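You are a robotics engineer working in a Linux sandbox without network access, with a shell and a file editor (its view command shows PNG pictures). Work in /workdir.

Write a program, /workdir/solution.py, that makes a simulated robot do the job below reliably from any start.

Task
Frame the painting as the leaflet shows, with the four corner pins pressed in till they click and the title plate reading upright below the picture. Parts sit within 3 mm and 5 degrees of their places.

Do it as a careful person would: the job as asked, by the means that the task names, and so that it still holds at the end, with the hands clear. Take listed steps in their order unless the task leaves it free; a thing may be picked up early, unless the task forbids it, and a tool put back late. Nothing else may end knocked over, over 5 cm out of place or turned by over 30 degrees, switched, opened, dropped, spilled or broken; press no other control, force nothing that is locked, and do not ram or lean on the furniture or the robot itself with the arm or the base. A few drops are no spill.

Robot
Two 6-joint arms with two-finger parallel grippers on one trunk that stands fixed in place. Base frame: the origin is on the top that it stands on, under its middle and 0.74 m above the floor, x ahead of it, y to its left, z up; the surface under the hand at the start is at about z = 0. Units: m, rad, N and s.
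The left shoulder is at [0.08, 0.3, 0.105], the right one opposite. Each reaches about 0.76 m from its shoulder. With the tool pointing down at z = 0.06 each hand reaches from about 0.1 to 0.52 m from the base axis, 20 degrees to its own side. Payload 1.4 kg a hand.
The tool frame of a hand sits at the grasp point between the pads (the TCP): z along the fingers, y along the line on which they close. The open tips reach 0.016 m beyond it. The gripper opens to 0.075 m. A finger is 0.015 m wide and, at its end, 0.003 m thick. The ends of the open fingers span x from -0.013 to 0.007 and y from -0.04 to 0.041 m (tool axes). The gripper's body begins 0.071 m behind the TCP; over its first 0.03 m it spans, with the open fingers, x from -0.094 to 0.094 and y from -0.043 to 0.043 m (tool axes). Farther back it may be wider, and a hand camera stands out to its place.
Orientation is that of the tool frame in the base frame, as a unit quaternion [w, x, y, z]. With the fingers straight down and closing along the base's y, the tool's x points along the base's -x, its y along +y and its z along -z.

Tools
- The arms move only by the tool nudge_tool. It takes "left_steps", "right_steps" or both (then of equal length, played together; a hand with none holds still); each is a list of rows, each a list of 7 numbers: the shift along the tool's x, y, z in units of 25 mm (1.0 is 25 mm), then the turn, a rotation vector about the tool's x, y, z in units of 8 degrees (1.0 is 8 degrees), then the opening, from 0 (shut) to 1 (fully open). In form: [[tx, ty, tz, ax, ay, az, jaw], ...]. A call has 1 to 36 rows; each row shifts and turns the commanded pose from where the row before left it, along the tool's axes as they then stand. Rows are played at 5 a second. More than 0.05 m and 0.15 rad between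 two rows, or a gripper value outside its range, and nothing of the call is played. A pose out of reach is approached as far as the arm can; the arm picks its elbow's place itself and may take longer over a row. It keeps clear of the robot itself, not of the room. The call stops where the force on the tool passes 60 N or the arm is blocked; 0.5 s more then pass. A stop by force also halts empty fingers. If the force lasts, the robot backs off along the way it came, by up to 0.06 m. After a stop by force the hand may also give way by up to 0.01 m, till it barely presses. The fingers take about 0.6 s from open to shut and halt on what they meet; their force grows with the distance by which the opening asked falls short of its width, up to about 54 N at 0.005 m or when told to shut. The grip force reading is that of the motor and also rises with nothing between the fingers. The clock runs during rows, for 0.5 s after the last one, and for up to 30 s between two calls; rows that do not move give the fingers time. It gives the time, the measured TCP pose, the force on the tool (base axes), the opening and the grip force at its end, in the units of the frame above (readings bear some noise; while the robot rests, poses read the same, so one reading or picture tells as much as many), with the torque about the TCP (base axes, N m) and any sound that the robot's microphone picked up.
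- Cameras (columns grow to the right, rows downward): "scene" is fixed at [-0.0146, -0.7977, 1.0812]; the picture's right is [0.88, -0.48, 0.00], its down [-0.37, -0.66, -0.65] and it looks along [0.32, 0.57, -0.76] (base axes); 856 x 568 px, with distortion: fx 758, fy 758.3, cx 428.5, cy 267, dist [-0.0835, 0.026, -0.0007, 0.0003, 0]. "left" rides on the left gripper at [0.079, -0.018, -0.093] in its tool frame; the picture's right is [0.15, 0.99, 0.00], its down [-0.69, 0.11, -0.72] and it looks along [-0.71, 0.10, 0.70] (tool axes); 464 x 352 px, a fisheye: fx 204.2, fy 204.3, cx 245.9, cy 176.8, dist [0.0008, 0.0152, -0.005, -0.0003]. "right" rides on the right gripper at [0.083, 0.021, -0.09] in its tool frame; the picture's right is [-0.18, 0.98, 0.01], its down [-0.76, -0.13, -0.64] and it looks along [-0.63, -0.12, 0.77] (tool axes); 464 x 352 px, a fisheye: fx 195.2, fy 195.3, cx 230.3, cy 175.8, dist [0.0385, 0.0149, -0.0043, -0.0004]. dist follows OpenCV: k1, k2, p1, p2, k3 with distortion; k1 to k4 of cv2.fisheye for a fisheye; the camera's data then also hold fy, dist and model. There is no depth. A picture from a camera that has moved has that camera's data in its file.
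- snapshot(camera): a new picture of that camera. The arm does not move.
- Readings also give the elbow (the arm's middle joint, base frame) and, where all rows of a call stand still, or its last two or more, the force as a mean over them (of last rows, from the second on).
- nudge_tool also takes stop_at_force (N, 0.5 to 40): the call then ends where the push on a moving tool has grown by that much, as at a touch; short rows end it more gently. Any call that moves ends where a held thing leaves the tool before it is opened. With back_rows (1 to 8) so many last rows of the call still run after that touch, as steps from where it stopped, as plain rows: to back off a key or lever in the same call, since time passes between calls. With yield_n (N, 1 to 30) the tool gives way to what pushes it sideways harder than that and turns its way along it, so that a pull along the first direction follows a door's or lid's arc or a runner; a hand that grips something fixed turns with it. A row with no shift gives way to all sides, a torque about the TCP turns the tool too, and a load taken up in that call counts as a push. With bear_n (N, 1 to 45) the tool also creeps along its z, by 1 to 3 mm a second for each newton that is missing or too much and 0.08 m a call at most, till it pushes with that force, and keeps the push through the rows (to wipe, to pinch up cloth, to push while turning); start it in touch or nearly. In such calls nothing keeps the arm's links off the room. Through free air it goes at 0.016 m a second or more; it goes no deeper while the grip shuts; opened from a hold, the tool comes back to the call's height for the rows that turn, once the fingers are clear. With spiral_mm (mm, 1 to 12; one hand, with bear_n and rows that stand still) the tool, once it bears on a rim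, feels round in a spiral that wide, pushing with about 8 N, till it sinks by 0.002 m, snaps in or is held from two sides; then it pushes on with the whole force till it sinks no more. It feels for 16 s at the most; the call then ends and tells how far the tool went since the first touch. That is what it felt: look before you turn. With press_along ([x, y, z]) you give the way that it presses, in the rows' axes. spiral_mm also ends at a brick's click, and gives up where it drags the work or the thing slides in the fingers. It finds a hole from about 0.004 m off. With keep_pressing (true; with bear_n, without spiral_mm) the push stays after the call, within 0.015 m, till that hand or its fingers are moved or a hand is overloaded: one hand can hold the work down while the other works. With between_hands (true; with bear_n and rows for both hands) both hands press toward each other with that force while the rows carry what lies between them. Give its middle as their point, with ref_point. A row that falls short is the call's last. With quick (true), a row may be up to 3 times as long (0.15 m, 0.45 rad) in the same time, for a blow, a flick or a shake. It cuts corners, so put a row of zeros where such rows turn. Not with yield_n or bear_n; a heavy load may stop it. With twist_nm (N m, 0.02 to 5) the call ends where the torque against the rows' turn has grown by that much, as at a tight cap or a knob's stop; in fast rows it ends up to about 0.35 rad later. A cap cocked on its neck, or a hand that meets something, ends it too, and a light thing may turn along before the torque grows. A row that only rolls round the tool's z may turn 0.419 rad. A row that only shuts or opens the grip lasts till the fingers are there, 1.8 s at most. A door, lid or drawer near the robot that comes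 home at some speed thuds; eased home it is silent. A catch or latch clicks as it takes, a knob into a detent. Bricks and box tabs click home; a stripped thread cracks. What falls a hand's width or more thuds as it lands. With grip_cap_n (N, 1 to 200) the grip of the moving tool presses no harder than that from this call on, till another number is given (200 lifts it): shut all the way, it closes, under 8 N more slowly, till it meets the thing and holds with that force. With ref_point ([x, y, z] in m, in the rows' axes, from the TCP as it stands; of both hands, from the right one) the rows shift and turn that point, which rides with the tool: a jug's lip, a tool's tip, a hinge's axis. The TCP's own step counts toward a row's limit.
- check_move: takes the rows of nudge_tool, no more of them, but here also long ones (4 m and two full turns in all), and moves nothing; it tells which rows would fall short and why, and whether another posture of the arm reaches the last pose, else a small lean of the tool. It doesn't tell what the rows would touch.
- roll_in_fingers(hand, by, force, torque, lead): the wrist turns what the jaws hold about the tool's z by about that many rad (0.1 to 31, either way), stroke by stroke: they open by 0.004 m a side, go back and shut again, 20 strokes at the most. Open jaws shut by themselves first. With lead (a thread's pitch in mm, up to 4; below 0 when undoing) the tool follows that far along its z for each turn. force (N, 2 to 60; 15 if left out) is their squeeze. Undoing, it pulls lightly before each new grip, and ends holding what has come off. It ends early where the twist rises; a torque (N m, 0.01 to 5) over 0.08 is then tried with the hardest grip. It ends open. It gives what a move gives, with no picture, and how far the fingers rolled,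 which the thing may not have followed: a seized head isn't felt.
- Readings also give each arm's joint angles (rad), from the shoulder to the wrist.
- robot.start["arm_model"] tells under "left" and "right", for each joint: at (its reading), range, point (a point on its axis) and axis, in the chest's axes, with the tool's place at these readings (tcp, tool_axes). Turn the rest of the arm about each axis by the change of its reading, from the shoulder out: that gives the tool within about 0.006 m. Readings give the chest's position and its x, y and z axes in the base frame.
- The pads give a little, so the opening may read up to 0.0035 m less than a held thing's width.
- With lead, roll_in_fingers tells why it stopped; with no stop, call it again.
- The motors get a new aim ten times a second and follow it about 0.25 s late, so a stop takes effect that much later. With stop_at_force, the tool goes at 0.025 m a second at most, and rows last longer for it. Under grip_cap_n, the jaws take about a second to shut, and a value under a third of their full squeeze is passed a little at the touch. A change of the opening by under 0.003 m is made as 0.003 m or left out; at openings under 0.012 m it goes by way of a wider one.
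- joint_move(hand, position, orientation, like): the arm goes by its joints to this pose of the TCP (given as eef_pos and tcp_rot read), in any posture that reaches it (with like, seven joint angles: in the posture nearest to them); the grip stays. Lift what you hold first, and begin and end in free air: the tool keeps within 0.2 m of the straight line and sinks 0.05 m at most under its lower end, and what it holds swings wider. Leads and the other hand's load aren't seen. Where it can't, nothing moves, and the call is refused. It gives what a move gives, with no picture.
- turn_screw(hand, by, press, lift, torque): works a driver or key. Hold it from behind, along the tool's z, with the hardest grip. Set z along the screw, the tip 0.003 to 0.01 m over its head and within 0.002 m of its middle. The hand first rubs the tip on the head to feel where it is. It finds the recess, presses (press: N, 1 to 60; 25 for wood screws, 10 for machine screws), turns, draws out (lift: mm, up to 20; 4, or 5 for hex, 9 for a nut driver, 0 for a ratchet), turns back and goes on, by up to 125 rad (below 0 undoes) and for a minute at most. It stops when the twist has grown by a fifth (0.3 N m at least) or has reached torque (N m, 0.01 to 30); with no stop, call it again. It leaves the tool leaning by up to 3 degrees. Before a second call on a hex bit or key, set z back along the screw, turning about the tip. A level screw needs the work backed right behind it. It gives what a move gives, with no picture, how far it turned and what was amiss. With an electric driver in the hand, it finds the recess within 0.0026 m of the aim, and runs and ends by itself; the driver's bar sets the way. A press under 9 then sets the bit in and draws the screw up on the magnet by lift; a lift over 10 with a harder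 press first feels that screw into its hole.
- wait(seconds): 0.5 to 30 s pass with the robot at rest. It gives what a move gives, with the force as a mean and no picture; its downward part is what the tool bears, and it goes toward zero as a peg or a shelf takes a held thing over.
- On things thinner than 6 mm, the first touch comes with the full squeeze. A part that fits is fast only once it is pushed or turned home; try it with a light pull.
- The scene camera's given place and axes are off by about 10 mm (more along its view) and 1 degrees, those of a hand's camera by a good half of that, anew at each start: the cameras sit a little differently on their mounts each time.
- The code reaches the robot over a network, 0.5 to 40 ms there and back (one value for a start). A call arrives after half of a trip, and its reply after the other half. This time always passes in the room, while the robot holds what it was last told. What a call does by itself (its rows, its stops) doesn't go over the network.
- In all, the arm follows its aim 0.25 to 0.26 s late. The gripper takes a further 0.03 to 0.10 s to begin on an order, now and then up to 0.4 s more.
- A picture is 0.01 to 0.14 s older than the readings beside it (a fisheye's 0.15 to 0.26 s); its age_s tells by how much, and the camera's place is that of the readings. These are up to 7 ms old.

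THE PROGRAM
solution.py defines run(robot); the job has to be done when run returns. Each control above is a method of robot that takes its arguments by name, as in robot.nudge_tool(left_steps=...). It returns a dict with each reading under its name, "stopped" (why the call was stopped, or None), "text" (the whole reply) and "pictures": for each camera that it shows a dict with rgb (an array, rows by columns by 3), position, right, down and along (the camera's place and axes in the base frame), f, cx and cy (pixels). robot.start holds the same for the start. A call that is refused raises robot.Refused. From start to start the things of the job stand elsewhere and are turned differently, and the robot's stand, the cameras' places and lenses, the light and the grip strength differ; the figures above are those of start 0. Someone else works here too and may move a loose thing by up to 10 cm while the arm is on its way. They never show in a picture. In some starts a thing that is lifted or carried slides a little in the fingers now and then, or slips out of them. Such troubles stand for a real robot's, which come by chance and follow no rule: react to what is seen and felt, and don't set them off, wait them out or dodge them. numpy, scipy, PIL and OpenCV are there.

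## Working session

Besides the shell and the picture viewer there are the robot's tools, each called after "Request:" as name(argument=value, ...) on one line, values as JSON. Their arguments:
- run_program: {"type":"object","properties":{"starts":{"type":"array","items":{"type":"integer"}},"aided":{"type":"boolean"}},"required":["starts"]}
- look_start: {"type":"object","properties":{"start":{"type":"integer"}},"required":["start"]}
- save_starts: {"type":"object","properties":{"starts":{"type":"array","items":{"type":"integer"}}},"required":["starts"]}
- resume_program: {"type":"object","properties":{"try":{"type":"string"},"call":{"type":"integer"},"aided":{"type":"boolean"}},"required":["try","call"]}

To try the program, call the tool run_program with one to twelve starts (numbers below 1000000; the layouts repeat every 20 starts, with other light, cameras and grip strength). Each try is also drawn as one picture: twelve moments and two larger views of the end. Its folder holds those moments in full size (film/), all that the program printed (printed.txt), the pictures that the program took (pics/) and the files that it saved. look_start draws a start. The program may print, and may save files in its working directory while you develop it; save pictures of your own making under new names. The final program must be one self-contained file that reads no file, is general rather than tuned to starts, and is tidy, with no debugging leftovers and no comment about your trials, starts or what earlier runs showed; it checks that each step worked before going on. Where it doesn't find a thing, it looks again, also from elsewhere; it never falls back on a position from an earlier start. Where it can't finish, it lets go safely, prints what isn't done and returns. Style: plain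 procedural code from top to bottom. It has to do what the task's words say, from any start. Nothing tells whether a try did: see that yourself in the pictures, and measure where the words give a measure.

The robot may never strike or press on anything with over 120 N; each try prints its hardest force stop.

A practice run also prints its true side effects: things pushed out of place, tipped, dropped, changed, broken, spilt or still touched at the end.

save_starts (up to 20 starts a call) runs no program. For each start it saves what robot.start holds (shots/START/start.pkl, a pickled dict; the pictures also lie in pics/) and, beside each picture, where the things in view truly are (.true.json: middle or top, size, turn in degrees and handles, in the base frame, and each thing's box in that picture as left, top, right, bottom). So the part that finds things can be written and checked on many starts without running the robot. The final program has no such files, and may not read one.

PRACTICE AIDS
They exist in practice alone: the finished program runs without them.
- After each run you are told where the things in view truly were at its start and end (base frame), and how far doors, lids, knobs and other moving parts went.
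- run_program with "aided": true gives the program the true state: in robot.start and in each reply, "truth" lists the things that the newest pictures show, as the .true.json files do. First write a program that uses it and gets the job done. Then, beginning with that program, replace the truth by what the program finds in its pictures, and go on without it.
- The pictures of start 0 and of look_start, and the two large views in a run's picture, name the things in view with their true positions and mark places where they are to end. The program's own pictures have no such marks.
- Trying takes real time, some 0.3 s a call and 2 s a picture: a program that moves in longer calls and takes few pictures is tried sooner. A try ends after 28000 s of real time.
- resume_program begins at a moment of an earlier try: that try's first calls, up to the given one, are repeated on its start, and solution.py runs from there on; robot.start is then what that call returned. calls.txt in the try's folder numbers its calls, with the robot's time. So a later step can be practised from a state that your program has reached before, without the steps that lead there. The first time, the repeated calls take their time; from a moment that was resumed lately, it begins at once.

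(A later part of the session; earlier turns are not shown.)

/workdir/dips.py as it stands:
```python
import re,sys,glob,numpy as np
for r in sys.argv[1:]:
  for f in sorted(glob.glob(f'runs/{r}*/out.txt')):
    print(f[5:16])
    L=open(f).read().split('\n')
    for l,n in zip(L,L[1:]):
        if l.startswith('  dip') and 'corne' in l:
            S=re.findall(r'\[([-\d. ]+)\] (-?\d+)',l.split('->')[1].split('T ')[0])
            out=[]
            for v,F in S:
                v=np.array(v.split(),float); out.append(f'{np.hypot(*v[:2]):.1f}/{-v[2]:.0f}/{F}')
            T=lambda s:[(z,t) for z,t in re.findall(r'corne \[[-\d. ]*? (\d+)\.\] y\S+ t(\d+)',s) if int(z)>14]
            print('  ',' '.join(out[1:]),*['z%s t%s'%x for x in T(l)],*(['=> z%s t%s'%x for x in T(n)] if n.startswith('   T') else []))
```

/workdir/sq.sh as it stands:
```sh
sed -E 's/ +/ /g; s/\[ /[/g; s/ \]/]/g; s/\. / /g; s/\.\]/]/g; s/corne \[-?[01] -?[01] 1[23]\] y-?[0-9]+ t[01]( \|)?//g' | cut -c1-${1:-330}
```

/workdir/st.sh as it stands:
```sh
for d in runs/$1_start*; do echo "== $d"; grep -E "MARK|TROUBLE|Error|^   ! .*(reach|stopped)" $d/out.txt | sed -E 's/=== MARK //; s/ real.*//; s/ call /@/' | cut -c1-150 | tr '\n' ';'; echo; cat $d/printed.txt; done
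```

```bash
cd /workdir && cat src/80_rails.py; cat ex/common.py ex/full.py ex/roll.py
```

```text
# ---------------------------------------------------------------- the rails

SHY = 0.012


def seat_of(job, kind, side):
    """A rail's place in the painting's frame, on the side where x or y has the given sign."""
    return flat(0, side * CORNER[1] * job.scale, 0, 0) if kind == "long" else flat(side * CORNER[0] * job.scale, 0, 0, np.pi / 2)


def misses(job, part):
    """How far a laid rail's two holes are from their places, in the painting's frame."""
    return holes_of(job, part, inv(job.painting) @ part.pose) - holes_of(job, part, part.seat)


def see_rail(job, part):
    """Measure by its holes how a rail lies at its seat. Returns how far they are from their places."""
    guesses = holes_of(job, part, job.painting @ part.seat)
    views = views_of_painting(job, guesses, 0.16)
    keep("rail", job, part, views)  #DEBUG
    if part.kind == "long":
        part.pose, score = locate(job, part, views, job.painting @ part.seat, job.painting @ part.seat, (4, 3, 0.05, 0.05, 0.03, 1), 8)
        found = score > 0.45
    else:
        (a, first), (b, second) = (find_hole(views, frame(guess, job.painting[:3, :3]) @ frame((0, -0.006, 0.005)),
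                                             HOLE_RADIUS * job.scale, (0.01, 0.018, 0.008)) for guess in guesses)
        along = unit(b - a)
        across = unit(np.cross(UP, along))
        found = min(first, second) >= 2 and abs(norm(b - a) - 2 * part.span * job.scale) < 0.003
        if found:
            part.pose = frame((a + b) / 2, np.c_[along, across, np.cross(along, across)]) @ frame(-UP * RAIL_HEIGHT * job.scale)
    say("  see", part.name, found, (misses(job, part) * 1000).round(1).tolist()); truth(job, "")  #DEBUG
    if not found:
        raise Trouble(f"the {part.name} does not lie as it should")
    return misses(job, part)


def clear_the_way(job, doubt=0.08):
    """Lay aside what lies where the frame is to be, the uppermost first, and stop pins that creep away.

    Pins may have moved since they were seen, so those within a distance of the frame are looked at anew.
    """
    def room(part):
        reach = (CORNER + OVERHANG) * job.scale + 0.012
        return gap(moved(part.pose, part_balls(job, part)), [block(job.painting, (-reach[0], -reach[1] - 0.025, -0.03), (*reach, 0.05))])

    pins = [part for part in job.parts if part.kind == "pin"]
    for part in pins:
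        if part.pose is None or room(part) < doubt and not inspect(job, part):
            find_all(job, pins, 2)
            if part.pose is not None:
                inspect(job, part)
    for _ in range(12):
        loose = [part for part in job.parts if part.pose is not None and part.seat is None]
        in_the_way = [part for part in loose if room(part) < 0 or part.creep.any()]
        if not in_the_way:
            return
        part = max(in_the_way, key=lambda part: part.creep.any() + put(part.pose, part.middle)[2])
        if inspect(job, part) and (room(part) < 0 or part.creep.any()):
            holds = holds_for(job, part)
            move = detour(job, part, ways_to_take(job, part, part.pose, holds), [(0.0, hold, None) for hold in holds[::5]])
            say("clear", part.name, put(inv(job.board), part.pose[:3, 3]).round(3), move and round(move.cost, 1))  #DEBUG
            if move is None or len(part.missed) > 3:
                jostle(job, part)
            elif take(job, part, move):
                lay_down(job, move.hold.arm, move.goal)


def lay_long_rail(job, part, side):
    """Set a long rail down beside the raised canvas and draw it against it with the outer finger."""
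    seat = seat_of(job, "long", side)
    arm, goal = fetch(job, [part], lambda part: alike(part, frame((0, side * 0.005, 0.0015)) @ seat))
    bring(job, arm, goal)
    hand, inward = job.painting @ goal @ inv(part.grip), -side * job.painting[:3, 1]
    lower(job, arm, hand)
    let_go(job, arm, 0.005)
    part.pose, part.seat = job.painting @ seat, seat
    slide(job, arm, UP, hand[:3, 3] + 0.001 * UP)
    slide(job, arm, inward, hand[:3, 3] + 0.009 * inward)
    rise(job, arm, -0.003 * inward)


def push_along(job, part, way, distance):
    """Push a laid rail lengthwise by its end. The direction is in the painting's frame."""
    ends = put(inv(job.painting) @ part.pose, np.outer((-1, 1), (part.span + OVERHANG, 0, 0)) * job.scale)
    poke(job, np.r_[ends[np.argmin(ends @ way), :2], 0.011], way, distance)


def line_up(job, part, side, lapped):
    """Check that a laid long rail lies along the canvas, and draw or push it there where it is a little off and not yet lapped."""
    for attempt in range(7):
        x, y, _ = see_rail(job, part).T
        if abs(x[0]) > 0.016 or np.abs(y).max() > 0.008:
            break
        if abs(x[0]) > (0.006 if lapped else 0.0017 + 0.0005 * attempt):
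            push_along(job, part, (-np.sign(x[0]), 0, 0), abs(x[0]) + 0.0008)
        elif (side * y).min() < -0.002:
            draw(job, part, (0, side, 0), 0.002 - (side * y).min())
        elif (side * y).max() > (0.0025 if lapped else 0.0015):
            draw(job, part, (0, -side, 0), 0.002 + (side * y).mean())
        else:
            return
    raise Trouble(f"the {part.name} does not lie along the canvas")


def lap(job, arm, goal, side):
    """Work the held short rail into the long rails' notches: its inner edge dips in first and sweeps them into line."""
    part, out = arm.held, side * job.painting[:3, 0]
    notches = [side * misses(job, rail)[:, 0].mean() for rail in job.parts if rail.kind == "long"]
    level = frame(axes=(turn(y=side * 16 * DEG) @ goal)[:3, :3])

    def hand(outward, depth, roll):
        place = side * (CORNER[0] * job.scale + outward), -SHY, (RAIL_HEIGHT + RAIL_HALF * math.sin(roll * DEG)) * job.scale - depth
        return job.painting @ frame(place) @ turn(y=-side * roll * DEG) @ level @ inv(part.grip)

    def rep(tag): say("  ", tag, ((put(inv(job.painting) @ hand_now(arm), part.grip[:3, 3]) - (side * CORNER[0] * job.scale, 0, 0)) * 1000).round(1), arm.force[2], end="")  #DEBUG
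    lower(job, arm, hand(max(notches) + 0.006, 0.003, 16), 0.0009)
    rep("lowered")  #DEBUG
    swept = hand(min(notches) - 0.003, 0.003, 16)
    slide(job, arm, -out, swept[:3, 3])
    rep("swept")  #DEBUG
    glide(job, arm, frame(out * ((hand_now(arm) - swept)[:3, 3] @ out)) @ hand(min(notches) - 0.007, 0.007, 0), 0.003)
    rep("down")  #DEBUG
    slide(job, arm, out, hand(0.0025, 0.007, 0)[:3, 3])
    rep("back")  #DEBUG


def lay_short_rail(job, side):
    """Lap a short rail a little shy of its place, then push it along by its end till it drops flush."""
    seat = seat_of(job, "short", side)
    loose = [part for part in job.parts if part.kind == "short" and not part.done]
    dipped = frame(seat[:3, 3] + (side * 0.004, -SHY, RAIL_HEIGHT * job.scale)) @ turn(y=-side * 16 * DEG) @ turn(z=np.pi / 2)
    arm, goal = fetch(job, loose, lambda part: alike(part, dipped))
    part = arm.held
    bring(job, arm, goal)
    lap(job, arm, goal, side)
    let_go(job, arm)
    rise(job, arm)
    part.seat = seat
    return part


def settle(job, part, side, top, bottom):
    """Coax a lapped short rail down flush: push it along, draw the top rail in under it, or draw it off the canvas's edge."""
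    pokes = draws = outward = 0
    while True:
        x, y, z = see_rail(job, part).T
        if z.mean() < 0.0011 and z.max() < 0.002:
            for rail, place in ((bottom, x[0]), (top, x[1])):
                rail.pose = frame(job.painting[:3, 0] * (place - misses(job, rail)[0, 0])) @ rail.pose
            return
        if z.mean() > 0.0105 or y.mean() > 0.006 or pokes + draws > 5 or outward > 1:
            raise Trouble(f"the {part.name} does not drop into the notches")
        if z.max() < 0.0055:
            draw(job, part, (side, 0, 0), 0.0015)
            outward += 1
        elif z[0] < 0.0055 and pokes > draws:
            draw(job, top, (0, -1, 0), 0.002 + misses(job, top)[:, 1].mean())
            draws += 1
        else:
            push_along(job, part, (0, 1, 0), 0.0017 - y.mean() + 0.0007 * pokes)
            pokes += 1


def build_frame(job, top, bottom):
    """Lay the long rails, then the short ones. Rails that were laid before are checked, and done again where they have shifted."""
    short_rails = [part for part in job.parts if part.kind == "short"]
    for part in short_rails:
        if not (part.done and top.done and bottom.done):
            part.seat, part.done = None, False
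    for part, side in ((top, 1), (bottom, -1)):
        clear_the_way(job)
        if not part.done:
            lay_long_rail(job, part, side)
        part.done = False
        line_up(job, part, side, any(rail.done for rail in short_rails))
        part.done = True
    for side in (1, -1):
        clear_the_way(job)
        part = next((part for part in short_rails if part.done and side * part.seat[0, 3] > 0), None) or lay_short_rail(job, side)
        part.done = False
        settle(job, part, side, top, bottom)
        part.done = True


import pickle, time, traceback
whole = run
np.set_printoptions(legacy="1.25", precision=4, suppress=True, linewidth=200)
OUT = open("out.txt", "w")
def say(*a, **k):
    print(*a, file=OUT, flush=True, **k)
def save(job, name, extra=None):
    r = job.robot; job.robot = None
    pickle.dump((job, extra), open(name, "wb"))
    job.robot = r
def load(robot, path):
    job, extra = pickle.load(open(path, "rb"))
    job.robot = robot
    return job, extra
def slim(view):
    v = SimpleNamespace(**vars(view)); v.rgb = None; v.log = None
    return v
def run(robot):
    try:
        main(robot)
    except Exception:
        say(traceback.format_exc())
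def eye_posture(job, arm, eye, target, floor=0.04, room=0.01, tries=600, spread=0.5):
    rng = np.random.default_rng(0); best = None
    for _ in range(tries):
        z = unit(np.array(target, float) - eye); x = unit(np.cross(z, rng.normal(size=3)))
        off = rng.uniform([-spread, -spread], [0.1, spread])
        cam = frame(eye, np.c_[x, np.cross(z, x), z]) @ turn(*off)
        h = cam @ inv(arm.mount); j = joints_for(arm, h)
        if slack(arm, j) < 0.06: continue
        if gap(moved(h, hand_shape(arm, arm.jaw)), floors(job)) < floor or elbow_room(job, arm, j, arm.jaw) < room: continue
        c = norm(off + [0.2, 0]) + 0.1 * np.abs(j - arm.joints).max()
        if best is None or c < best[0]: best = c, j
    return None if best is None else best[1]
def peek(job, arm, eye, target, **k):
    j = eye_posture(job, arm, np.array(eye, float), target, **k)
    if j is None: say("no posture", eye); return None
    try: travel(job, arm, j)
    except Trouble as t: say(t); return None
    return look(job, arm.name)
def tell(job, name):
    for t in job.robot.snapshot(camera="scene")["truth"]:
        if name in t["name"]: say("   truth", t["name"], t["centre"], put(inv(job.painting), t["centre"]) * 1000, t["yaw"], t["tilt"])
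def fat(v):
    v.rgb = np.float32(v.picture['rgb'] / getattr(v.arm, 'cast', 1)); v.log = np.log(v.rgb + 10); return v
def mm(off):
    return f"{np.round(off[:3, 3] * 1000, 2)} {np.round(rotvec(off) / DEG, 2)}"
def survey(job, arm, tag):
    s = job.scale
    pts = np.vstack([job.painting[:3, 3], put(job.painting, grid(MOUNT * s + 0.02, 0.04).reshape(-1, 3))])
    park(job, other(job, arm)); vs = []
    for k in (-1, 1):
        v = go_and_look(job, arm, pts, 0.21, liking=lambda eye, t: unit(eye - t) @ unit(job.painting[:3, :3] @ (0.4 * k, 0, 1)), height=0.06)
        (anchor if vs else follow_painting)(job, v); vs.append(v)
    for p in job.parts:
        if p.seat is None or not p.is_rail: continue
        g = job.painting @ p.seat
        R = [locate(job, p, vs, raised(g, h), g, (3, 3, 2, 1, 1.5, 1), 10) for h in ((0, .009, .018) if p.kind == "short" else (0,))]
        p.pose, sc = max(R, key=lambda r: r[1])
        say(tag, p.kind, round(sc, 2), [((put(inv(job.painting) @ p.pose, (k * p.span * s, 0, 0)) - put(p.seat, (k * p.span * s, 0, 0))) * 1000).round(1) for k in (-1, 1)])
    return vs
def fixjob(job):
    for arm in job.arms:
        a = make_arm(pickle.load(open("/workdir/shots/2/start.pkl", "rb")), arm.name); arm.zero, arm.sense = a.zero, a.sense
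def truth(job, tag, names=("rail",)):
    if "truth" not in job.robot.start: return say()
    T = job.robot.snapshot(camera="scene").get("truth")
    if T is None: return
    p = [t for t in T if "paint" in t["name"]]
    if not p: return
    P = flat(*p[0]["centre"][:2], p[0]["foot_top_z"][1] - .0036, heading(job.painting))
    out = []
    for t in T:
        c = put(inv(P), t["centre"]) * 1000
        if any(n in t["name"] for n in names) and abs(c[0]) < 160 and abs(c[1]) < 130:
            c[:2] -= np.where(abs(c[:2]) > 60, np.sign(c[:2]) * CORNER * job.scale * 1000, 0)
            out.append(f"{t['name'][:5]} {c.round(0)} y{wrapped(t['yaw'] - p[0]['yaw'], 90):.0f} t{t['tilt']}")
    say("   T", tag, "paint", ((P - job.painting)[:3, 3] * 1000).round(0), " | ".join(out))
KEPT = [0]
def keep(tag, job, part, views):
    views = views if isinstance(views, list) else [views]
    KEPT[0] += 1
    h = job.holds; job.holds = {}
    save(job, f"k{KEPT[0]:03d}_{tag}.pkl", (part, [slim(v) for v in views])); job.holds = h
def mark(job, name):
    h = job.holds; job.holds = {}; save(job, f"m{job.robot.n}.pkl"); job.holds = h
    say("=== MARK", name, "call", job.robot.n, "t", job.robot.t, "real", round(time.time() - T0), "cpu", round(time.process_time()))
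T0 = time.time()
class Counting:
    def __init__(self, robot, n): self.r, self.n, self.t, self.start, self.Refused = robot, n, 0, robot.start, robot.Refused
    def nudge_tool(self, **k):
        self.n += 1; r = self.r.nudge_tool(**k); self.t = r["time_s"]
        odd = {k: v for k, v in r.items() if "hear" in k or "reach" in k}
        if odd or r["stopped"]: say("   !", self.n, odd, r["stopped"])
        return r
    def snapshot(self, **k): self.n += 1; return self.r.snapshot(**k)
def run(robot):
    try:
        main(Counting(robot, globals().get("CALL", 0)))
    except Exception:
        say(traceback.format_exc())
def renew(job):
    """bring an old pickled job up to date"""
    job.holds = {}
    for a in job.arms: a.snags = getattr(a, "snags", [])
    for p in job.parts: p.tries = getattr(p, "tries", 0)
    for p in job.parts:
        q = make_part(p.name, p.kind)
        for k in ("solids", "boxes", "points", "middle"):
            if hasattr(q, k): setattr(p, k, getattr(q, k))
    return job
_renew = renew
def renew(job):
    for a in job.arms: a.tips_seen = getattr(a, "tips_seen", None)
    return _renew(job)
_renew2 = renew
def renew(job):
    job.site = getattr(job, "site", job.board); job.time = getattr(job, "time", 0.0)
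    for p in job.parts: p.missed, p.creep, p.time = getattr(p, "missed", []), getattr(p, "creep", np.zeros(3)), getattr(p, "time", 0.0)
    return _renew2(job)
def main(robot):
    whole(robot)
CALL = 65
def main(robot):
    job, _ = load(robot, "/workdir/runs/051_start35/m65.pkl"); renew(job)
    pins = [p for p in job.parts if p.kind == "pin" and p.pose is not None]
    part = min(pins, key=lambda p: norm(p.pose[:3, 3] - job.painting[:3, 3]))
    def track(tag):
        park(job, job.arms[0]); park(job, job.arms[1]); out = []
        for w in (0.5, 10, 30, 30):
            t = robot.r.wait(seconds=w)["time_s"]
            T = [x for x in robot.snapshot(camera="scene")["truth"] if "pin" in x["name"]]
            x = min(T, key=lambda x: norm(x["centre"] - part.pose[:3, 3])); out.append((t, x["centre"], x["yaw"]))
        say("TRACK", tag, part.pose[:3, 3], out)
    for k in range(3):
        for _ in range(3):
            find_all(job, [part])
            if inspect(job, part):
                holds = holds_for(job, part)
                move = detour(job, part, ways_to_take(job, part, part.pose, holds), [(0.0, hold, None) for hold in holds[::5]])
                if take(job, part, move):
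                    lay_down(job, move.hold.arm, move.goal); track("laid"); break
    inspect(job, part)
    way = unit(np.cross(UP, part.pose[:3, 2])); way *= np.sign(way @ (job.painting[:3, 3] - part.pose[:3, 3]))
    spot = put(part.pose, part.middle) - 0.003 * UP - 0.008 * way
    poke(job, put(inv(job.painting), spot), way @ job.painting[:3, :3], 0.015); track("poked")
```

```bash
cd /workdir && cat src/70_grasps.py; python3 dips.py 051 054 | cut -c1-220 | head -60
```

```text
# ---------------------------------------------------------------- choosing how to hold a part

HOVER = 0.035


def holds_for(job, part):
    """All ways to hold a part: the arm, the hand's pose in the part's frame, the width between the pads and a cost."""
    if part.kind in job.holds:
        return job.holds[part.kind]
    if part.is_rail:
        places = np.r_[np.arange(-0.075, 0.08, 0.025), -part.span - 0.02, part.span + 0.02]
        pinches = [(frame((x, 0, 0)) @ turn(x=roll), width, 8 * abs(x) + 3 * (abs(x) > 0.1) + roll) for x in places
                   for roll, width in ((0, 2 * RAIL_HALF), (np.pi / 2, RAIL_HEIGHT))]
    elif part.kind == "pin":
        end_to_end = frame(part.boxes.mean((0, 1)) * 2 - part.middle) @ turn(x=np.pi / 2)
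        pinches = [(frame(), 2 * HEAD[0][0], 0.0), (frame(UP * 0.6 * SHAFT[-1][1] - part.middle), 2 * SHAFT[0][0], 3.0)]
        pinches += [(end_to_end @ frame((x, 0, 0)), HEAD[-1][1] - SHAFT[-1][1], 3.0 + 300 * abs(x)) for x in (0, -0.003, 0.003)]
    else:
        body = frame(UP * PLATE[2] / 2 - part.middle)
        pinches = [(body, 2 * PLATE[1], 0.0), (body @ turn(z=np.pi / 2), 2 * PLATE[0], 1.0), (body @ turn(x=np.pi / 2), PLATE[2], 1.0)]
    holds, body = job.holds.setdefault(part.kind, []), [block(frame(), *box * job.scale) for box in part.boxes[:1]]
    for arm, (pinch, width, cost), lean, flip, depth in product(job.arms, pinches, range(0, 360, 9), (0, np.pi), (0.004, 0.002, 0.0)):
        hand = frame(part.middle) @ pinch
        hand = frame(hand[:3, 3] * job.scale, hand[:3, :3]) @ turn(y=lean * DEG) @ turn(z=flip) @ DOWN @ frame(UP * depth)
        room = gap(moved(hand, hand_shape(arm, 0)[-15:]), [block(frame(), part.points.min(0), part.points.max(0))])
        if room > 0.02 and gap(moved(hand, hand_balls(width * job.scale)), body) > -0.001:
            holds.append(SimpleNamespace(arm=arm, hand=hand, width=width * job.scale, cost=cost + 100 * (0.004 - depth) + 0.02 / room))
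    return holds


def finger_room(arm, hand, opening, things):
    """The hand's room from obstacles, allowing for more doubt farther from the fingertips."""
    shape = hand_shape(arm, min(opening, FULL_OPENING))
    return gap(moved(hand, np.c_[shape[:, :3], shape[:, 3] - 0.04 * shape[:, 2]]), things)


def strain(job, hold, pose, things, worst=np.inf):
    """How awkward it is to use a hold on a part at this pose; infinite where it cannot be done or exceeds the worst."""
    arm, hand = hold.arm, pose @ hold.hand
    cost = hold.cost + 3 * (1 + hand[2, 2])
    if hand[2, 2] > -0.5 or abs(hand[2, 1]) > 0.6 or cost > worst:
        return np.inf
    joints, above = joints_for(arm, hand), joints_for(arm, raised(hand, HOVER))
    ease = min(slack(arm, joints), slack(arm, above))
    cost += 0.1 / max(ease, 0.01) + 5 * max(0, 0.9 - joints[2])
    if ease < 0.07 or cost > worst:
        return np.inf
    room = min(finger_room(arm, hand, hold.width + 0.008, things), finger_room(arm, hand, hold.width, things))
    if room < 0.001 or any(elbow_room(job, arm, each, hold.width + 0.008, alone=True) < 0.004 for each in (joints, above)):
        return np.inf
    return cost + 0.003 / room + 3 * abs(hand[2, 1])


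def alike(part, pose):
    """The poses in which a part looks the same as in this one."""
    return [pose @ turn(z=angle) for angle in np.arange(0, 2 * np.pi, 2 * np.pi / dict(pin=24, plate=1).get(part.kind, 2))]


def rolled(part, pose):
    """The poses that a lying part may have once the fingers have shut on it: they square a rail, and a pin is round."""
    if part.kind == "pin":
        return [pose @ turn(z=math.atan2(pose[2, 1], pose[2, 0]) + angle * DEG) for angle in (0, -15, 15, -30, 30)]
    if part.is_rail:
        return [pose @ frame(part.middle) @ turn(x=-wrapped(math.atan2(pose[2, 1], pose[2, 2]), np.pi / 2)) @ frame(-part.middle)]
    return [pose]


def easiest(job, holds, poses, things, worst=np.inf):
    """For each hold that can be used at one of the poses: its least strain, the hold and that pose."""
    options = []
    for hold in holds:
        best = worst, None
        for pose in poses:
            cost = strain(job, hold, pose, things, best[0])
            if cost < best[0]:
                best = cost, pose
        options += [(best[0], hold, best[1])] * (best[1] is not None)
    return sorted(options, key=lambda option: option[0])


def things_near(job, part, pose):
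    return [thing for thing in clutter(job, part) + floors(job) if distance_to(thing, pose[:3, 3]) < 0.25]


def ways_to_set(job, part, holds, goals, things, worst=np.inf):
    """The holds that suit one of the goals; a rail that is set down at a slant must also be in reach once it is level."""
    options = easiest(job, holds, goals, things, worst)
    if part.is_rail:
        options = [(max(cost, strain(job, hold, rolled(part, goal)[0], [])), hold, goal) for cost, hold, goal in options]
    return [option for option in options if option[0] < worst]


def best_move(job, part, takes, goals):
    """The cheapest of the ways to take a part that also lets it be set down at one of the goals, or None."""
    move, things = None, things_near(job, part, goals[0])
    for cost, hold, start in takes:
        for more, _, goal in ways_to_set(job, part, [hold], goals, things, move.cost - cost if move else np.inf):
            move = SimpleNamespace(cost=cost + more, hold=hold, start=start, goal=goal)
    return move


def ways_to_take(job, part, pose, holds):
    """The holds by which a lying part can be taken, tipping it a little if need be. Those like one that missed count as worse."""
    poses, things = rolled(part, pose), things_near(job, part, pose)
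    ways = easiest(job, holds, poses, things)
    if part.kind != "pin" and not (ways and ways[0][0] < 7):
        ways = easiest(job, holds, [raised(poses[0] @ frame(part.middle) @ turn(x=angle * DEG) @ frame(-part.middle), 0.00015 * abs(angle))
                                    for angle in (0, -12, 12, -24, 24)], things)
    return sorted([(cost + 1.5 * part.missed.count(hold.width), hold, start) for cost, hold, start in ways], key=lambda way: way[0])


def resting_places(job, part):
    """Poses, drawn at random, in which the part could lie on the board or the table well clear of everything."""
    balls, things = part_balls(job, part), clutter(job, part) + furniture(job) + [block(job.painting, *np.outer((-1, 1), np.r_[MOUNT + 0.01, 0.05]))]
    for x, y, yaw in job.dice.uniform([-0.4, -0.3, -np.pi], [0.5, 0.14, np.pi], (4000, 3)):
        level = flat(x, y, 0, yaw)
        ends = put(level, grid((np.abs(balls[:, :3]).max(), 0), 0.005)[0])
        if within(ends, BOARD * job.scale - 0.02).mean() > 0.8 or not within(ends, BOARD * job.scale + 0.025).any():
            pose = lying(job, part, job.board @ level, job.dice.choice([-np.pi / 2, 0, np.pi / 2]) * (part.kind == "plate"))
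            if gap(moved(pose, balls), things) > 0.025 and put(job.board, ends)[:, 0].min() > 0.14:
                yield pose


def detour(job, part, takes, at_goal):
    """A move that lays the part down where it can be taken better, or None. at_goal lists the holds that suit its seat.

    A pin is safest on the table with its head toward the board, whose edge stops it should it creep.
    """
    best = None
    for pose, _ in zip(resting_places(job, part), range(120)):
        onward, things = 25 + 5 * abs(pose[2, 2] - 1), things_near(job, part, pose)
        for cost, hold, _ in at_goal:
            onward = min([onward] + [cost + more for more, _, _ in easiest(job, [hold], rolled(part, pose), things, onward - cost)])
        if part.kind == "pin":
            here, ahead = within(put(inv(job.board) @ pose, [0 * UP, 0.15 * UP]), BOARD * job.scale)
            onward += 2 * here + 1.5 * (not ahead)
        move = best_move(job, part, takes, rolled(part, pose)) if best is None or onward < best.cost else None
        if move and (best is None or 0.6 * move.cost + onward < best.cost):
            best, best.cost = move, 0.6 * move.cost + onward
    return best


def handiness(job, part, goals):
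    """A rough cost of getting the part to one of the goals, which are given in the painting's frame."""
    takes = ways_to_take(job, part, part.pose, holds_for(job, part))
    move = best_move(job, part, takes, [job.painting @ goal for goal in goals])
    return min(move.cost if move else 99, 7 + takes[0][0] if takes else 99)


def next_move(job, part, goals, detours):
    """The move that best brings the part on toward one of the goals, or None, and whether it ends there."""
    holds = holds_for(job, part)
    takes = ways_to_take(job, part, part.pose, holds)
    direct = best_move(job, part, takes, goals)
    if not takes or direct and direct.cost < 6 + 3 * detours:
        return direct, True
    other_way = detour(job, part, takes, ways_to_set(job, part, holds, goals, things_near(job, part, goals[0])))
    if direct and (other_way is None or direct.cost < other_way.cost + 2 + 3 * detours):
        return direct, True
    return other_way, False
051_start23
   0.7/2/2 0.4/5/2 2.0/6/3 1.2/7/5 1.6/9/5 z24 t2 => z24 t2
   0.7/4/1 0.4/5/2 0.6/6/3 1.6/6/3 1.7/7/4 1.7/8/3 0.9/10/6 z24 t2 => z24 t2
   0.9/1/1 0.3/2/1 0.6/4/1 0.6/5/2 2.4/5/3 z27 t0
   1.5/2/1 0.6/5/2 0.4/6/3 1.1/6/4 1.6/8/5 0.7/8/6 z26 t2 => z26 t3
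   1.0/3/2 0.7/5/2 1.0/8/1 0.3/9/2 1.1/13/2 z42 t3 => z25 t90
   0.8/1/2 0.8/3/2 0.5/5/2 1.4/6/3 1.7/8/4 z27 t1 => z27 t2
051_start35
   0.5/2/2 2.1/2/3 2.4/2/4 2.2/2/4 2.9/2/5 z34 t20
   0.7/2/2 0.8/2/4 z35 t17
   2.2/0/6 z35 t2
   0.5/2/1 0.4/4/1 1.4/7/2 1.0/8/4 1.4/10/5 z26 t2 => z26 t2
   0.3/4/1 0.4/6/2 1.5/6/4 1.6/6/5 z28 t1 => z28 t2
   1.3/2/0 0.9/2/0 1.2/3/1 0.5/5/2 z29 t1
   0.2/1/2 0.6/5/2 0.0/7/2 1.8/8/2 1.6/8/4 1.7/9/5 2.3/9/5 1.6/11/5 1.9/12/6 z24 t2 => z24 t3
051_start39
   0.4/4/1 0.5/5/1 0.9/6/3 1.2/8/4 1.1/9/4 0.6/11/4 z23 t1 => z23 t2
   0.8/4/0 0.6/6/2 1.0/8/1 1.1/9/3 2.4/10/4 1.6/12/4 z23 t3 => z21 t3
   0.7/3/1 1.0/4/1 1.0/6/2 1.6/7/4 1.5/7/4 1.7/8/5 z26 t1 => z26 t1
   0.8/3/2 1.1/5/2 0.7/8/3 0.3/9/4 0.8/11/5 z25 t1 => z25 t2
051_start40
   1.0/-2/4 2.0/-1/5 2.4/-0/4 2.0/-0/5 1.7/0/7 z34 t5
   1.5/1/3 1.4/1/4 2.3/2/5 2.8/2/6 z34 t5
   0.7/1/3 1.3/2/4 2.1/2/5 z34 t7
   1.1/2/2 0.8/5/1 0.7/6/2 1.1/8/3 1.1/9/4 z27 t8 => z22 t9
   0.1/2/2 0.9/5/2 0.9/6/2 1.3/6/3 1.5/7/4 2.3/8/4 2.0/8/5 1.9/8/5 1.0/9/7 z27 t4 => z24 t8
054_start26
054_start28
   1.0/0/2 1.5/2/2 1.2/4/3 1.8/6/4 2.6/6/6 z27 t2
   2.1/1/5 0.7/4/2 1.2/5/3 2.5/6/5 z27 t2
   1.3/2/2 0.8/4/2 1.3/6/3 2.0/7/4 2.5/7/6 z27 t1 => z26 t25
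   0.6/1/2 0.4/4/2 0.5/7/3 1.4/8/4 2.7/8/5 z27 t0 => z28 t1
   0.8/3/2 0.6/6/2 0.5/8/3 1.5/9/6 2.7/9/8 z26 t13 => z27 t17
```

```bash
cd /workdir && for d in 054_start28 051_start40 051_start39; do echo $d; grep -E "^  dip|^take corner|^  press" runs/$d/out.txt | tail -22 | bash sq.sh 330; done
```

```text
054_start28
take corner pin right score 0.89 [0.37 2.64 0.43] [-0.3 0.13 -1.91] cost 2.8 [0.16 -0 -0.99]
take corner pin right score 0.82 [-1.32 -16.63 -0.64] [-0.43 -0.06 -2.74] cost 6.0 [-0.15 -0.04 -0.99]
take corner pin right score 0.74 [0.35 0.49 0.26] [0 -0.08 -0.86] cost 10.5 [-0 0 -1]
take corner pin right score 0.93 [-0.78 2.51 -0.61] [0.39 0.03 -0.53] cost 4.0 [0.54 0.24 -0.81]
 dip 6 [0 -0.4 2.6] 0.4 0 ->[-1.1 0.2 2.3] 2[-1 0 -0.5] 2[-1.5 0.3 -2.3] 2[-1.2 0.1 -4.3] 3[-1.8 0.4 -5.5] 4[-2.4 0.9 -5.9] 6 T paint [0 -0 -3] corne [-2 -1 27] y-41 t2
 dip 7 [-0.5 0.3 1.8] 0.2 1 ->[-0.6 0.2 1] 2[-1.8 1 -0.6] 5[-0.6 0.4 -4] 2[-1.2 0.1 -5.4] 3[-2.4 0.6 -5.9] 5 T paint [0 2 -3] corne [-3 -0 27] y-41 t2
 dip 6 [0.4 -0.1 1.6] 0.9 0 ->[-0.7 0.5 -0.5] 1[-1.1 -0.6 -2.4] 2[-0.6 0.5 -4.3] 2[-1.3 -0.3 -6.4] 3[-2 0 -6.6] 4[-2.4 0.7 -7.3] 6 T paint [0 3 -3] corne [-3 1 27] y-41 t1
 press left 0.43 [1.99 0.92 12.45] [-3.42 7.45 0] [0 0 -1] 0.0 T paint [2 -0 -2] corne [4 4 26] y-34 t26
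 press left 0.86 [5.24 7.88 12.91] [-22.13 5.76 -29.2] [0 0 -1] 0.0 T paint [3 -2 -2] corne [3 6 26] y-37 t27
 press left 0.9 [4.58 6.58 15.21] [-17.57 6.92 -29.47] [0 0 -1] 0.0142[-2 -1 0] 14[-2 -1 -1] 20[-2 -4 -4] 26[-2 -4 -6] 28[-2 -5 -8] 31[-3 -5 -11] 36[-4 -6 -17] 35[-5 -7 -20] 33[-4 -8 -21] 39[-5 -9 -23] 43[-5 -10 -28] 43[-6 -10 -29] 50 T paint [0 1 -2] corne [-0 3 22] y-39 t10
 press left 0.87 [0.86 3.45 8.94] [-10.49 -0.46 -29.98] [0 0 -1] 0.0142[0 -1 -1] 6[-1 -1 -2] 11[-2 -1 -5] 18[-3 -1 -6] 24[-6 -2 -9] 25[-7 -3 -11] 28[-7 -3 -15] 30[-8 -3 -16] 34[-8 -2 -21] 31[-9 -3 -23] 40[-10 -2 -24] 46 T paint [3 0 -2] corne [1 -0 17] y-43 t1
 press left 0.87 [0.19 0.62 3.34] [-1.97 -1.31 -30.03] [0 0 -1] 0.0[0 1 -1] 2[-1 -1 -4] 9[-1 -1 -5] 14 ! 539 {'heard': 'snap'} None
take corner pin left score 0.91 [-0.49 -1.32 0.07] [0 -0.01 0.9] cost 5.9 [0 -0 -1]
take corner pin left score 0.73 [0.49 1.72 0.31] [-1.92 -0.03 2.65] cost 4.4 [-0.5 0.31 -0.81]
 dip 10 [0.5 -0.6 1.3] 0.5 0 ->[-0.5 -0.8 0.2] 2[0.5 -0.3 -1] 2[-0.4 0 -4.3] 2[-0.5 -0.2 -6.8] 3[0.4 1.3 -8.1] 4[1.4 2.3 -8.5] 5 T paint [-1 0 -3]  corne [1 1 27] y-34 t0
 press left 0.87 [1.5 0.14 11.38] [-0.53 5.54 0] [0.21 0.15 -0.97] 0.0142[-2 0 -2] 2[-2 -1 -4] 6[-4 1 -5] 9[-5 3 -6] 11[-5 4 -10] 8[-5 4 -12] 12[-6 6 -13] 13[-8 8 -14] 16[-8 11 -14] 17[-10 14 -17] 19[-11 17 -16] 21[-12 17 -18] 24[-13 18 -21] 25[-13 19 -23] 25[-16 22 -24] 26[-17 22 -28] 26[-17 23 -29] 30 T paint [28 10 -3] corne 
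 press left 0.87 [0.08 0.28 2.93] [-2.35 -5.42 -134.86] [0.29 -0.41 -0.87] 0.0[0 -1 -1] 4[-1 0 -3] 8[-1 0 -4] 11[1 2 -5] 13[1 2 -5] 15[2 6 -6] 17[3 9 -8] 16 ! 670 {'heard': 'snap'} None
take corner pin right score 0.92 [0.07 1.07 0.33] [-0.14 -0.27 0.85] cost 7.4 [-0.3 0.05 -0.95]
take corner pin right score 0.91 [0.26 0.39 0.24] [-0.74 -0.08 1.02] cost 4.0 [-0.34 0.48 -0.81]
 dip 5 [0.1 -0.1 2.5] 0.4 2 ->[-0.4 -0.4 -0.8] 2[0.7 -0.3 -2.9] 2[-0.2 -0.6 -5.6] 2[-0.4 -0.3 -8.1] 3[-1.5 0.2 -8.6] 6[-2.5 0.9 -9.3] 8 T paint [4 0 -3] corne [-5 5 13] y-43 t0 | corne [3 5 12] y-32 t0 | corne [-2 -5 26] y14 t13
 press right 0.19 [0.75 -0.14 10.99] [0.52 2.81 0] [0 0 -1] 0.0145[0 -1 -2] 6[0 -1 -5] 5[0 -2 -9] 7[0 -2 -11] 15[0 -2 -12] 21[1 -4 -14] 25[1 -5 -16] 28 ! 750 {'heard': 'snap'} None
051_start40
take corner pin right score 0.92 [2.82 0.84 -2.34] [-0.03 -0 -0.48] cost 9.5 [0.71 0.01 -0.71]
take corner pin right score 0.91 [2 2.29 -1.29] [0.56 -0 0.61] cost 9.8 [0.69 0.15 -0.71]
take corner pin right score 0.91 [1.26 2.31 0.24] [-0 0.04 -0.13] cost 5.0 [0 -0 -1]
take corner pin right score 0.86 [3.22 2.34 1.66] [0.55 0.1 0.55] cost 5.7 [0.56 -0.42 -0.71]
 dip 6 [-0.6 -0.2 2.2] 0.6 1 ->[-1.2 -0.1 2.3] 3[-1 0.2 2.3] 4[-1.7 -1.1 0.9] 5[-2 -1.3 0.4] 4[-1.7 -1 0.4] 5[-1.7 -0.2 -0] 7 T paint [-0 -5 -5] corne [-3 1 34] y26 t5
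 dip 8 [0.3 0.5 1.4] 0.4 2 ->[-0 0.8 -0.6] 2[-1.2 -0.9 -1.4] 3[-1.3 -0.5 -1.1] 4[-2 -1.1 -1.6] 5[-2.7 -0.7 -2.1] 6 T paint [-0 -5 -5] corne [-3 2 34] y26 t5
 dip 7 [0.3 0.1 1.5] 0.1 0 ->[0.3 0.1 -0.9] 1[-0.6 -0.4 -1.2] 3[-1.3 -0.3 -1.7] 4[-1.8 -1.1 -2] 5 T paint [-0 -5 -5] corne [-5 -1 34] y24 t7
 dip 6 [0.2 0.6 2.1] 1.0 0 ->[-0.7 1.6 0.8] 1[-1 0.4 -1.8] 2[-0 0.8 -5.3] 1[-0.7 0 -5.9] 2[-1.1 -0.1 -8.4] 3[-1.1 -0 -9] 4 T paint [-0 -5 -5] corne [-4 -0 27] y23 t8
 press left 0.87 [-1.43 -2.05 9.56] [7.63 -5.34 0] [0 0 -1] 0.0144[1 0 -1] 5[2 0 -3] 12[2 -1 -5] 19[2 -2 -8] 19[2 -2 -12] 20[2 -1 -16] 22[2 -3 -18] 26[2 -4 -20] 30 T paint [-1 -1 -2] corne [-1 -0 19] y19 t3
 press left 0.87 [-0.04 0.57 3.9] [-2.93 -1.44 29.96] [0 0 -1] 0.0[-1 0 -2] 4[-2 1 -4] 12[-3 2 -5] 21 ! 950 {'heard': 'snap'} None
take corner pin right score 0.91 [0.62 0.86 0.25] [0.02 0.11 0.15] cost 5.4 [0.13 -0.09 -0.99]
take corner pin right score 0.91 [0.08 -0.89 0.15] [0.05 0.05 0.32] cost 5.4 [0.12 -0.1 -0.99]
take corner pin left score 0.85 [0.37 -0.4 0.17] [-0.86 -0.08 -1.19] cost 4.1 [0.29 -0.51 -0.81]
 dip 8 [0.1 0.6 2.4] 0.8 1 ->[-0.7 -0.7 0.6] 1[0.1 -0 -2] 2[-0.7 -0.6 -4.8] 2[0.7 -0.6 -5.7] 2[1.3 -0.3 -6.2] 3[1.5 -0 -7.2] 4[2.3 0.1 -7.6] 4[2 0.3 -7.7] 5[1.9 0.4 -8.4] 5[0.7 0.7 -8.6] 7 T paint [-3 -4 -6]  corne [-0 2 27] y34 t4
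 press left 0.87 [0.56 -1.41 9.25] [5.33 2.07 0] [0.26 0.01 -0.97] 0.0144[-1 0 -1] 2[-2 0 -4] 6[-2 1 -6] 12[-3 1 -9] 15[-2 4 -12] 10 ! 1056 {'heard': 'snap'} None
take corner pin right score 0.9 [0.74 -1.43 0.59] [-0.62 0.14 -1.21] cost 5.8 [0.45 0.06 -0.89]
take corner pin right score 0.92 [4.14 0.82 -1.87] [0.61 -0 0.45] cost 9.8 [0.26 -0.53 -0.81]
take corner pin right score 0.89 [0.62 0.99 -0.1] [0.69 -0.04 1.35] cost 5.8 [0.41 0.19 -0.89]
take corner pin right score 0.9 [2.36 -0.75 0.33] [1.28 -0.07 2.52] cost 5.7 [0.42 0.17 -0.89]
take corner pin right score 0.87 [1.66 0.02 0.66] [0.03 0.04 0.04] cost 6.0 [0.5 0.31 -0.81]
take corner pin right score 0.86 [1.21 1.69 0.52] [1.4 0.1 1.93] cost 6.0 [0.49 0.31 -0.81]
take corner pin right score 0.87 [-266.45 603.04 188.76] [61.49 0.04 84.79] cost 6.0 [0.25 -0.53 -0.81]
051_start39
take corner pin right score 0.9 [1.24 -1.09 0.32] [0 0.09 0.99] cost 2.1 [0 -0 -1]
take corner pin right score 0.72 [-0.23 0.67 0.02] [0.43 -0.04 -2.65] cost 2.3 [-0.08 -0.14 -0.99]
take corner pin right score 0.84 [-0.4 -1.19 -1.18] [0.55 -0.2 0.55] cost 4.0 [0.59 -0.39 -0.7]
 dip 7 [0.2 0.2 2] 0.3 1 ->[0.5 -0.7 0.1] 2[0.4 0 -3.5] 1[0.5 -0.1 -5] 1[-0.8 -0.5 -6.2] 3[-0.4 -1.1 -7.7] 4[-0.5 -1 -8.6] 4[-0.3 -0.5 -11] 4 T paint [-3 0 0] corne [0 -0 23] y24 t1
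 press left 0.87 [-0.46 1.06 10.37] [-3.99 -1.68 -0] [0 0 -1] 0.0159[-1 1 -3] 6[0 1 -5] 10 ! 466 {'heard': 'snap'} None
take corner pin right score 0.86 [0.23 1.16 0.01] [0 0.01 -0.61] cost 4.7 [-0 0 -1]
take corner pin right score 0.92 [1.01 0.29 0.8] [0.15 -0.04 -0.2] cost 3.5 [0.56 0.17 -0.81]
 dip 5 [-0.1 0.4 1.9] 0.9 1 ->[0.3 0.1 -1.9] 1[-0.4 -0.7 -3.9] 0[-0.3 0.5 -5.7] 2[-0.4 0.9 -7.5] 1[0.9 0.7 -9.1] 3[1.9 1.5 -10.4] 4[1.3 1 -12] 4 T paint [-2 0 -1] corne [-1 -1 23] y19 t3 | 
 press left 0.87 [0.44 -0.38 10.69] [1.21 1.74 -0] [0 0 -1] 0.0157[0 0 -1] 7[0 0 -3] 9[0 -1 -7] 10 ! 544 {'heard': 'snap'} None
take corner pin right score 0.87 [0.35 0.16 0.17] [0.22 -0.01 0.3] cost 4.3 [0.09 -0.58 -0.81]
 dip 7 [0.5 0.1 1.9] 0.5 0 ->[-0.2 0 -0.1] 1[-0.6 -0.3 -2.8] 1[-0.2 1 -4.4] 1[0.6 0.8 -5.9] 2[-1.6 0.1 -6.9] 4[-1.5 0.1 -7.2] 4[-1.7 0.4 -8.5] 5 T paint [-0 1 0] corne [0 0 26] y10 t1 |  
 press right 0.87 [-0.03 0.69 10.86] [-2.56 -0.18 -0] [0 0 -1] 0.0158[0 0 -3] 5[0 0 -6] 8[0 -1 -7] 12[0 0 -11] 13 ! 622 {'heard': 'snap'} None
take corner pin right score 0.9 [1.65 -0.34 0.38] [-0 0.01 -0.64] cost 4.7 [0 -0 -1]
take corner pin right score 0.92 [0.49 -0.94 0.35] [1.12 0.06 -1.54] cost 3.6 [0.51 0.29 -0.81]
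 dip 5 [0.2 -0 1.6] 0.3 2 ->[-1.3 -0.2 -1] 1[0.2 0.8 -2.7] 2[0.8 0.7 -5.2] 2[-0.7 -0.1 -7.7] 3[-0.2 0.2 -9] 4[-0.8 0.1 -11.2] 5 T paint [-2 1 1] corne [1 0 11] y10 t0 |  corne [1 1 25] y-41 t1 | 
 press right 0.86 [0.66 -0.31 11.69] [1.17 2.46 0] [0 0 -1] 0.0157[-1 1 -1] 4[0 1 -4] 9[0 1 -7] 11[0 0 -10] 11 ! 704 {'heard': 'snap'} None
 dip 5 [0.4 0.1 1.7] 0.3 2 ->[-0.9 -0.2 -0.4] 1[-0 0.8 -1.8] 2[0.7 0.2 -5] 1[0.4 -0.2 -7.7] 2[-0.5 0.3 -9] 11 T paint [-1 -0 0] title [-0 -0 18] y0 t0
```

```bash
cd /workdir && cat src/10_geometry.py | sed -n 60,172p; tail -3 runs/054_start28/calls.txt | cut -c1-300; bash st.sh 054; ls ex
```

```text
def within(points, half):
    return (np.abs(points[..., :2]) < half).all(-1)


def stated_pose(picture):
    """The camera's pose as the robot states it."""
    u, _, v = np.linalg.svd(np.array([picture["right"], picture["down"], picture["along"]]).T)
    return frame(picture["position"], u @ v)


def project(picture, points):
    """Pixels of points given in the camera's frame."""
    x, y, z = points[..., 0], points[..., 1], points[..., 2]
    k = picture["dist"]
    if picture["model"] == "fisheye":
        radius = np.hypot(x, y) + 1e-12
        angle = np.arctan2(radius, z)
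        a = np.minimum(angle * angle, 2.5)
        gain = angle * (1 + a * (k[0] + a * (k[1] + a * (k[2] + a * k[3])))) / radius
        u, v = x * gain, y * gain
    else:
        x, y = x / np.maximum(z, 1e-3), y / np.maximum(z, 1e-3)
        a = np.minimum(x * x + y * y, 1.5)
        gain = 1 + a * (k[0] + a * (k[1] + a * k[4]))
        u = x * gain + 2 * k[2] * x * y + k[3] * (a + 2 * x * x)
        v = y * gain + k[2] * (a + 2 * y * y) + 2 * k[3] * x * y
    return np.stack([picture["cx"] + picture["f"] * u, picture["cy"] + picture["fy"] * v], -1)


def rays(picture, pixels):
    """Unit directions of pixels in the camera's frame."""
    pixels = np.asarray(pixels, float)
    lens = np.array([[picture["f"], 0, picture["cx"]], [0, picture["fy"], picture["cy"]], [0, 0, 1]])
    undistort = cv2.fisheye.undistortPoints if picture["model"] == "fisheye" else cv2.undistortPoints
    plain = undistort(pixels.reshape(-1, 1, 2), lens, np.asarray(picture["dist"], float)).reshape(-1, 2)
    return unit(np.c_[plain, np.ones(len(plain))]).reshape(pixels.shape[:-1] + (3,))


# ---------------------------------------------------------------- arm kinematics
# Joints here are: swing, shoulder, elbow, wrist pitch, wrist side tilt and roll.

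USED_JOINTS = [0, 1, 3, 4, 5, 6]


def make_arm(start, name):
    """Link lengths and joint ranges of one arm, from the robot's own model."""
    model = start["arm_model"][name]
    point = np.array(model["point"])[USED_JOINTS] + start["chest position"]
    axis = np.array(model["axis"])[USED_JOINTS]
    tool = frame(np.add(model["tcp"], start["chest position"]), np.array(model["tool_axes"]).T)
    wrist = point[4] + axis[4] * ((point[5] - point[4]) @ axis[4])
    ahead = np.cross(axis[1], UP)
    hand_ahead = axis[4] * np.sign(axis[4] @ ahead)
    hand_up = np.cross(hand_ahead, axis[1])
    arm = SimpleNamespace(
        name=name, side=np.sign(point[0][1]), base=np.r_[point[0][:2], point[1][2]],
        shoulder=(point[1] - point[0]) @ ahead, upper=norm(point[2] - point[1]), fore=norm(point[3] - point[2]),
        drop=np.array([(wrist - point[3]) @ hand_ahead, 0, (wrist - point[3]) @ hand_up]),
        wrist=put(inv(tool), wrist), offset=np.zeros(6), stand=frame(), tip=frame((0, 0, 0.0155)), mount=None, tips_seen=None,
        aim=read_pose(start, name), jaw=start[name + "_opening"], held=None, cast=np.ones(3), snags=[])
    arm.sense = np.sign([axis[0][2], 1, axis[2] @ axis[1], axis[3] @ axis[1], axis[4] @ hand_ahead, -axis[5] @ tool[:3, 2]])
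    arm.zero = joints_of(arm, tool) - arm.sense * np.array(model["at"])[USED_JOINTS]
    arm.low, arm.high = arm.zero + np.sort(arm.sense * np.array(model["range"])[USED_JOINTS].T, axis=0)
    return arm


def read_pose(reply, name):
    w, x, y, z = reply[name + "_tcp_rot"]
    return frame(reply[name + "_eef_pos"], Rotation.from_quat([x, y, z, w]).as_matrix())


def joints_of(arm, tool):
    """Joint angles for a pose of the TCP; the elbow is straight where the pose is too far off."""
    x, y, z = put(tool, arm.wrist) - arm.base
    swing = math.atan2(y, x)
    axes = rot([0, 0, -swing]) @ tool[:3, :3] @ DOWN[:3, :3]
    pitch = math.atan2(axes[0, 2], axes[2, 2])
    side = -math.asin(min(1.0, max(-1.0, axes[1, 2])))
    roll = math.atan2(axes[1, 0], axes[1, 1])
    out, _, up = np.array([math.hypot(x, y) - arm.shoulder, 0, z]) - rot([0, pitch, 0]) @ arm.drop
    bend = (out ** 2 + up ** 2 - arm.upper ** 2 - arm.fore ** 2) / (2 * arm.upper * arm.fore)
    elbow = math.acos(min(1.0, max(-1.0, bend)))
    shoulder = math.atan2(out, up) - math.atan2(arm.fore * math.sin(elbow), arm.upper + arm.fore * math.cos(elbow))
    return np.array([swing, shoulder, elbow, pitch - shoulder - elbow, side, roll])


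def links_of(arm, joints):
    """Shoulder, elbow, wrist pitch joint and wrist centre."""
    swing, shoulder, elbow, wrist = joints[:4]
    steps = [[arm.shoulder, 0, 0], [arm.upper * math.sin(shoulder), 0, arm.upper * math.cos(shoulder)],
             [arm.fore * math.sin(shoulder + elbow), 0, arm.fore * math.cos(shoulder + elbow)],
             rot([0, shoulder + elbow + wrist, 0]) @ arm.drop]
    return np.cumsum(steps, axis=0) @ rot([0, 0, swing]).T + arm.base


def tool_of(arm, joints):
    axes = (rot([0, 0, joints[0]]) @ rot([0, joints[1] + joints[2] + joints[3], 0])
            @ rot([joints[4], 0, 0]) @ rot([0, 0, joints[5]]) @ DOWN[:3, :3])
    return frame(links_of(arm, joints)[3] - axes @ arm.wrist, axes)


def hand_of(arm, joints):
    """Where the fingertips truly are when the motors read these joints."""
    return arm.stand @ tool_of(arm, joints + arm.offset) @ arm.tip


def joints_for(arm, hand):
    return joints_of(arm, inv(arm.stand) @ hand @ inv(arm.tip)) - arm.offset


def slack(arm, joints):
    """How far the nearest joint is from its end, the elbow from being stretched, or the arm from where it once got stuck (rad)."""
    return min((joints - arm.low).min(), (arm.high - joints).min(), joints[2] - 0.3, *(norm(joints - snag) - 0.2 for snag in arm.snags))
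777 1605.6 s nudge_tool
778 1611.8 s nudge_tool
779 1613.0 s nudge_tool
== runs/054_start26
calibrate@43 t 86.0;find_all@64 t 143.8;TROUBLE no camera can get near the corner pin;clear_the_way@65 t 164.8;TROUBLE no camera can get near the corner pin;clear_the_way@65 t 164.8;TROUBLE no camera can get near the corner pin;clear_the_way@65 t 164.8;TROUBLE no camera can get near the corner pin;clear_the_way@65 t 164.8;TROUBLE no camera can get near the corner pin;clear_the_way@65 t 164.8;TROUBLE no camera can get near the corner pin;clear_the_way@65 t 164.8;TROUBLE no camera can get near the corner pin;clear_the_way@65 t 164.8;TROUBLE no camera can get near the corner pin;clear_the_way@65 t 164.8;TROUBLE no camera can get near the corner pin;clear_the_way@65 t 164.8;withdraw@67 t 169.8;
Stopped because no camera can get near the corner pin. Not in place: long rail, long rail, short rail, short rail, title plate, corner pin, corner pin, corner pin, corner pin.
== runs/054_start28
calibrate@43 t 85.3;find_all@65 t 142.9;clear_the_way@94 t 239.3;sort_long_rails@99 t 253.2;build_frame@304 t 675.8;   ! 315 {} stopped in row 7 (right hand): the force on the tool passed its limit at 60 N (the readings are from after the stop); the commanded pose i;TROUBLE the right arm was held up: stopped in row 7 (right hand): the force on the tool passed its limit at 60 N (the readings are from after the stop;set_pin@315 t 722.2;   ! 447 {} stopped in row 2 (left hand): the held thing left the tool; the commanded pose is now the measured one;set_pin@543 t 1117.0;set_pin@674 t 1356.2;set_pin@755 t 1518.7;   ! 762 {} stopped in row 29 (right hand): the arm was blocked (hand on something outside); the commanded pose is now the measured one;TROUBLE the right arm was held up: stopped in row 29 (right hand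): the arm was blocked (hand on something outside); the commanded pose is now the meas;set_pin@762 t 1548.2;   ! 763 {} stopped in row 9 (right hand): the arm was blocked (hand on something outside); the commanded pose is now the measured one;TROUBLE the right arm was held up: stopped in row 9 (right hand): the arm was blocked (hand on something outside); the commanded pose is now the measu;set_pin@763 t 1551.3;   ! 764 {} stopped in row 7 (right hand): the force on the tool passed its limit at 63 N (the readings are from after the stop); the commanded pose i;TROUBLE the right arm was held up: stopped in row 7 (right hand): the force on the tool passed its limit at 63 N (the readings are from after the stop;set_pin@764 t 1554.0;   ! 765 {} stopped in row 7 (right hand): the force on the tool passed its limit at 60 N (the readings are from after the stop); the commanded pose i;TROUBLE the right arm was held up: stopped in row 7 (right hand): the force on the tool passed its limit at 60 N (the readings are from after the stop;set_pin@765 t 1556.8;   ! 766 {} stopped in row 6 (right hand): the force on the tool passed its limit at 66 N (the readings are from after the stop); the commanded pose i;TROUBLE the right arm was held up: stopped in row 6 (right hand): the force on the tool passed its limit at 66 N (the readings are from after the stop;set_pin@766 t 1559.2;   ! 771 {} stopped in row 19 (right hand): the arm was blocked (hand on something outside); the commanded pose is now the measured one;TROUBLE the right arm was held up: stopped in row 19 (right hand): the arm was blocked (hand on something outside); the commanded pose is now the meas;set_pin@771 t 1580.6;   ! 772 {} stopped in row 8 (right hand): the arm was blocked (hand on something outside); the commanded pose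 is now the measured one;TROUBLE the right arm was held up: stopped in row 8 (right hand): the arm was blocked (hand on something outside); the commanded pose is now the measu;set_pin@772 t 1583.6;   ! 773 {} stopped in row 9 (right hand): the force on the tool passed its limit at 61 N (the readings are from after the stop); the commanded pose i;TROUBLE the right arm was held up: stopped in row 9 (right hand): the force on the tool passed its limit at 61 N (the readings are from after the stop;set_pin@773 t 1586.6;   ! 776 {} stopped in row 21 (right hand): the arm was blocked; the commanded pose is now the measured one;TROUBLE the right arm was held up: stopped in row 21 (right hand): the arm was blocked; the commanded pose is now the measured one;set_pin@776 t 1604.5;withdraw@779 t 1613.0;
Stopped because the right arm was held up: stopped in row 21 (right hand): the arm was blocked; the commanded pose is now the measured one. Not in place: title plate, corner pin.
cal.py
close.py
common.py
fine.py
fing.py
full.py
looks.py
pin1.py
pin2.py
pin3.py
pin4.py
pin5.py
pr1.py
rail1.py
rail2.py
rail3.py
rail4.py
rail5.py
rail6.py
rails.py
ramp.py
roll.py
selfc.py
servo.py
settle.py
stair.py
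tr.py
```

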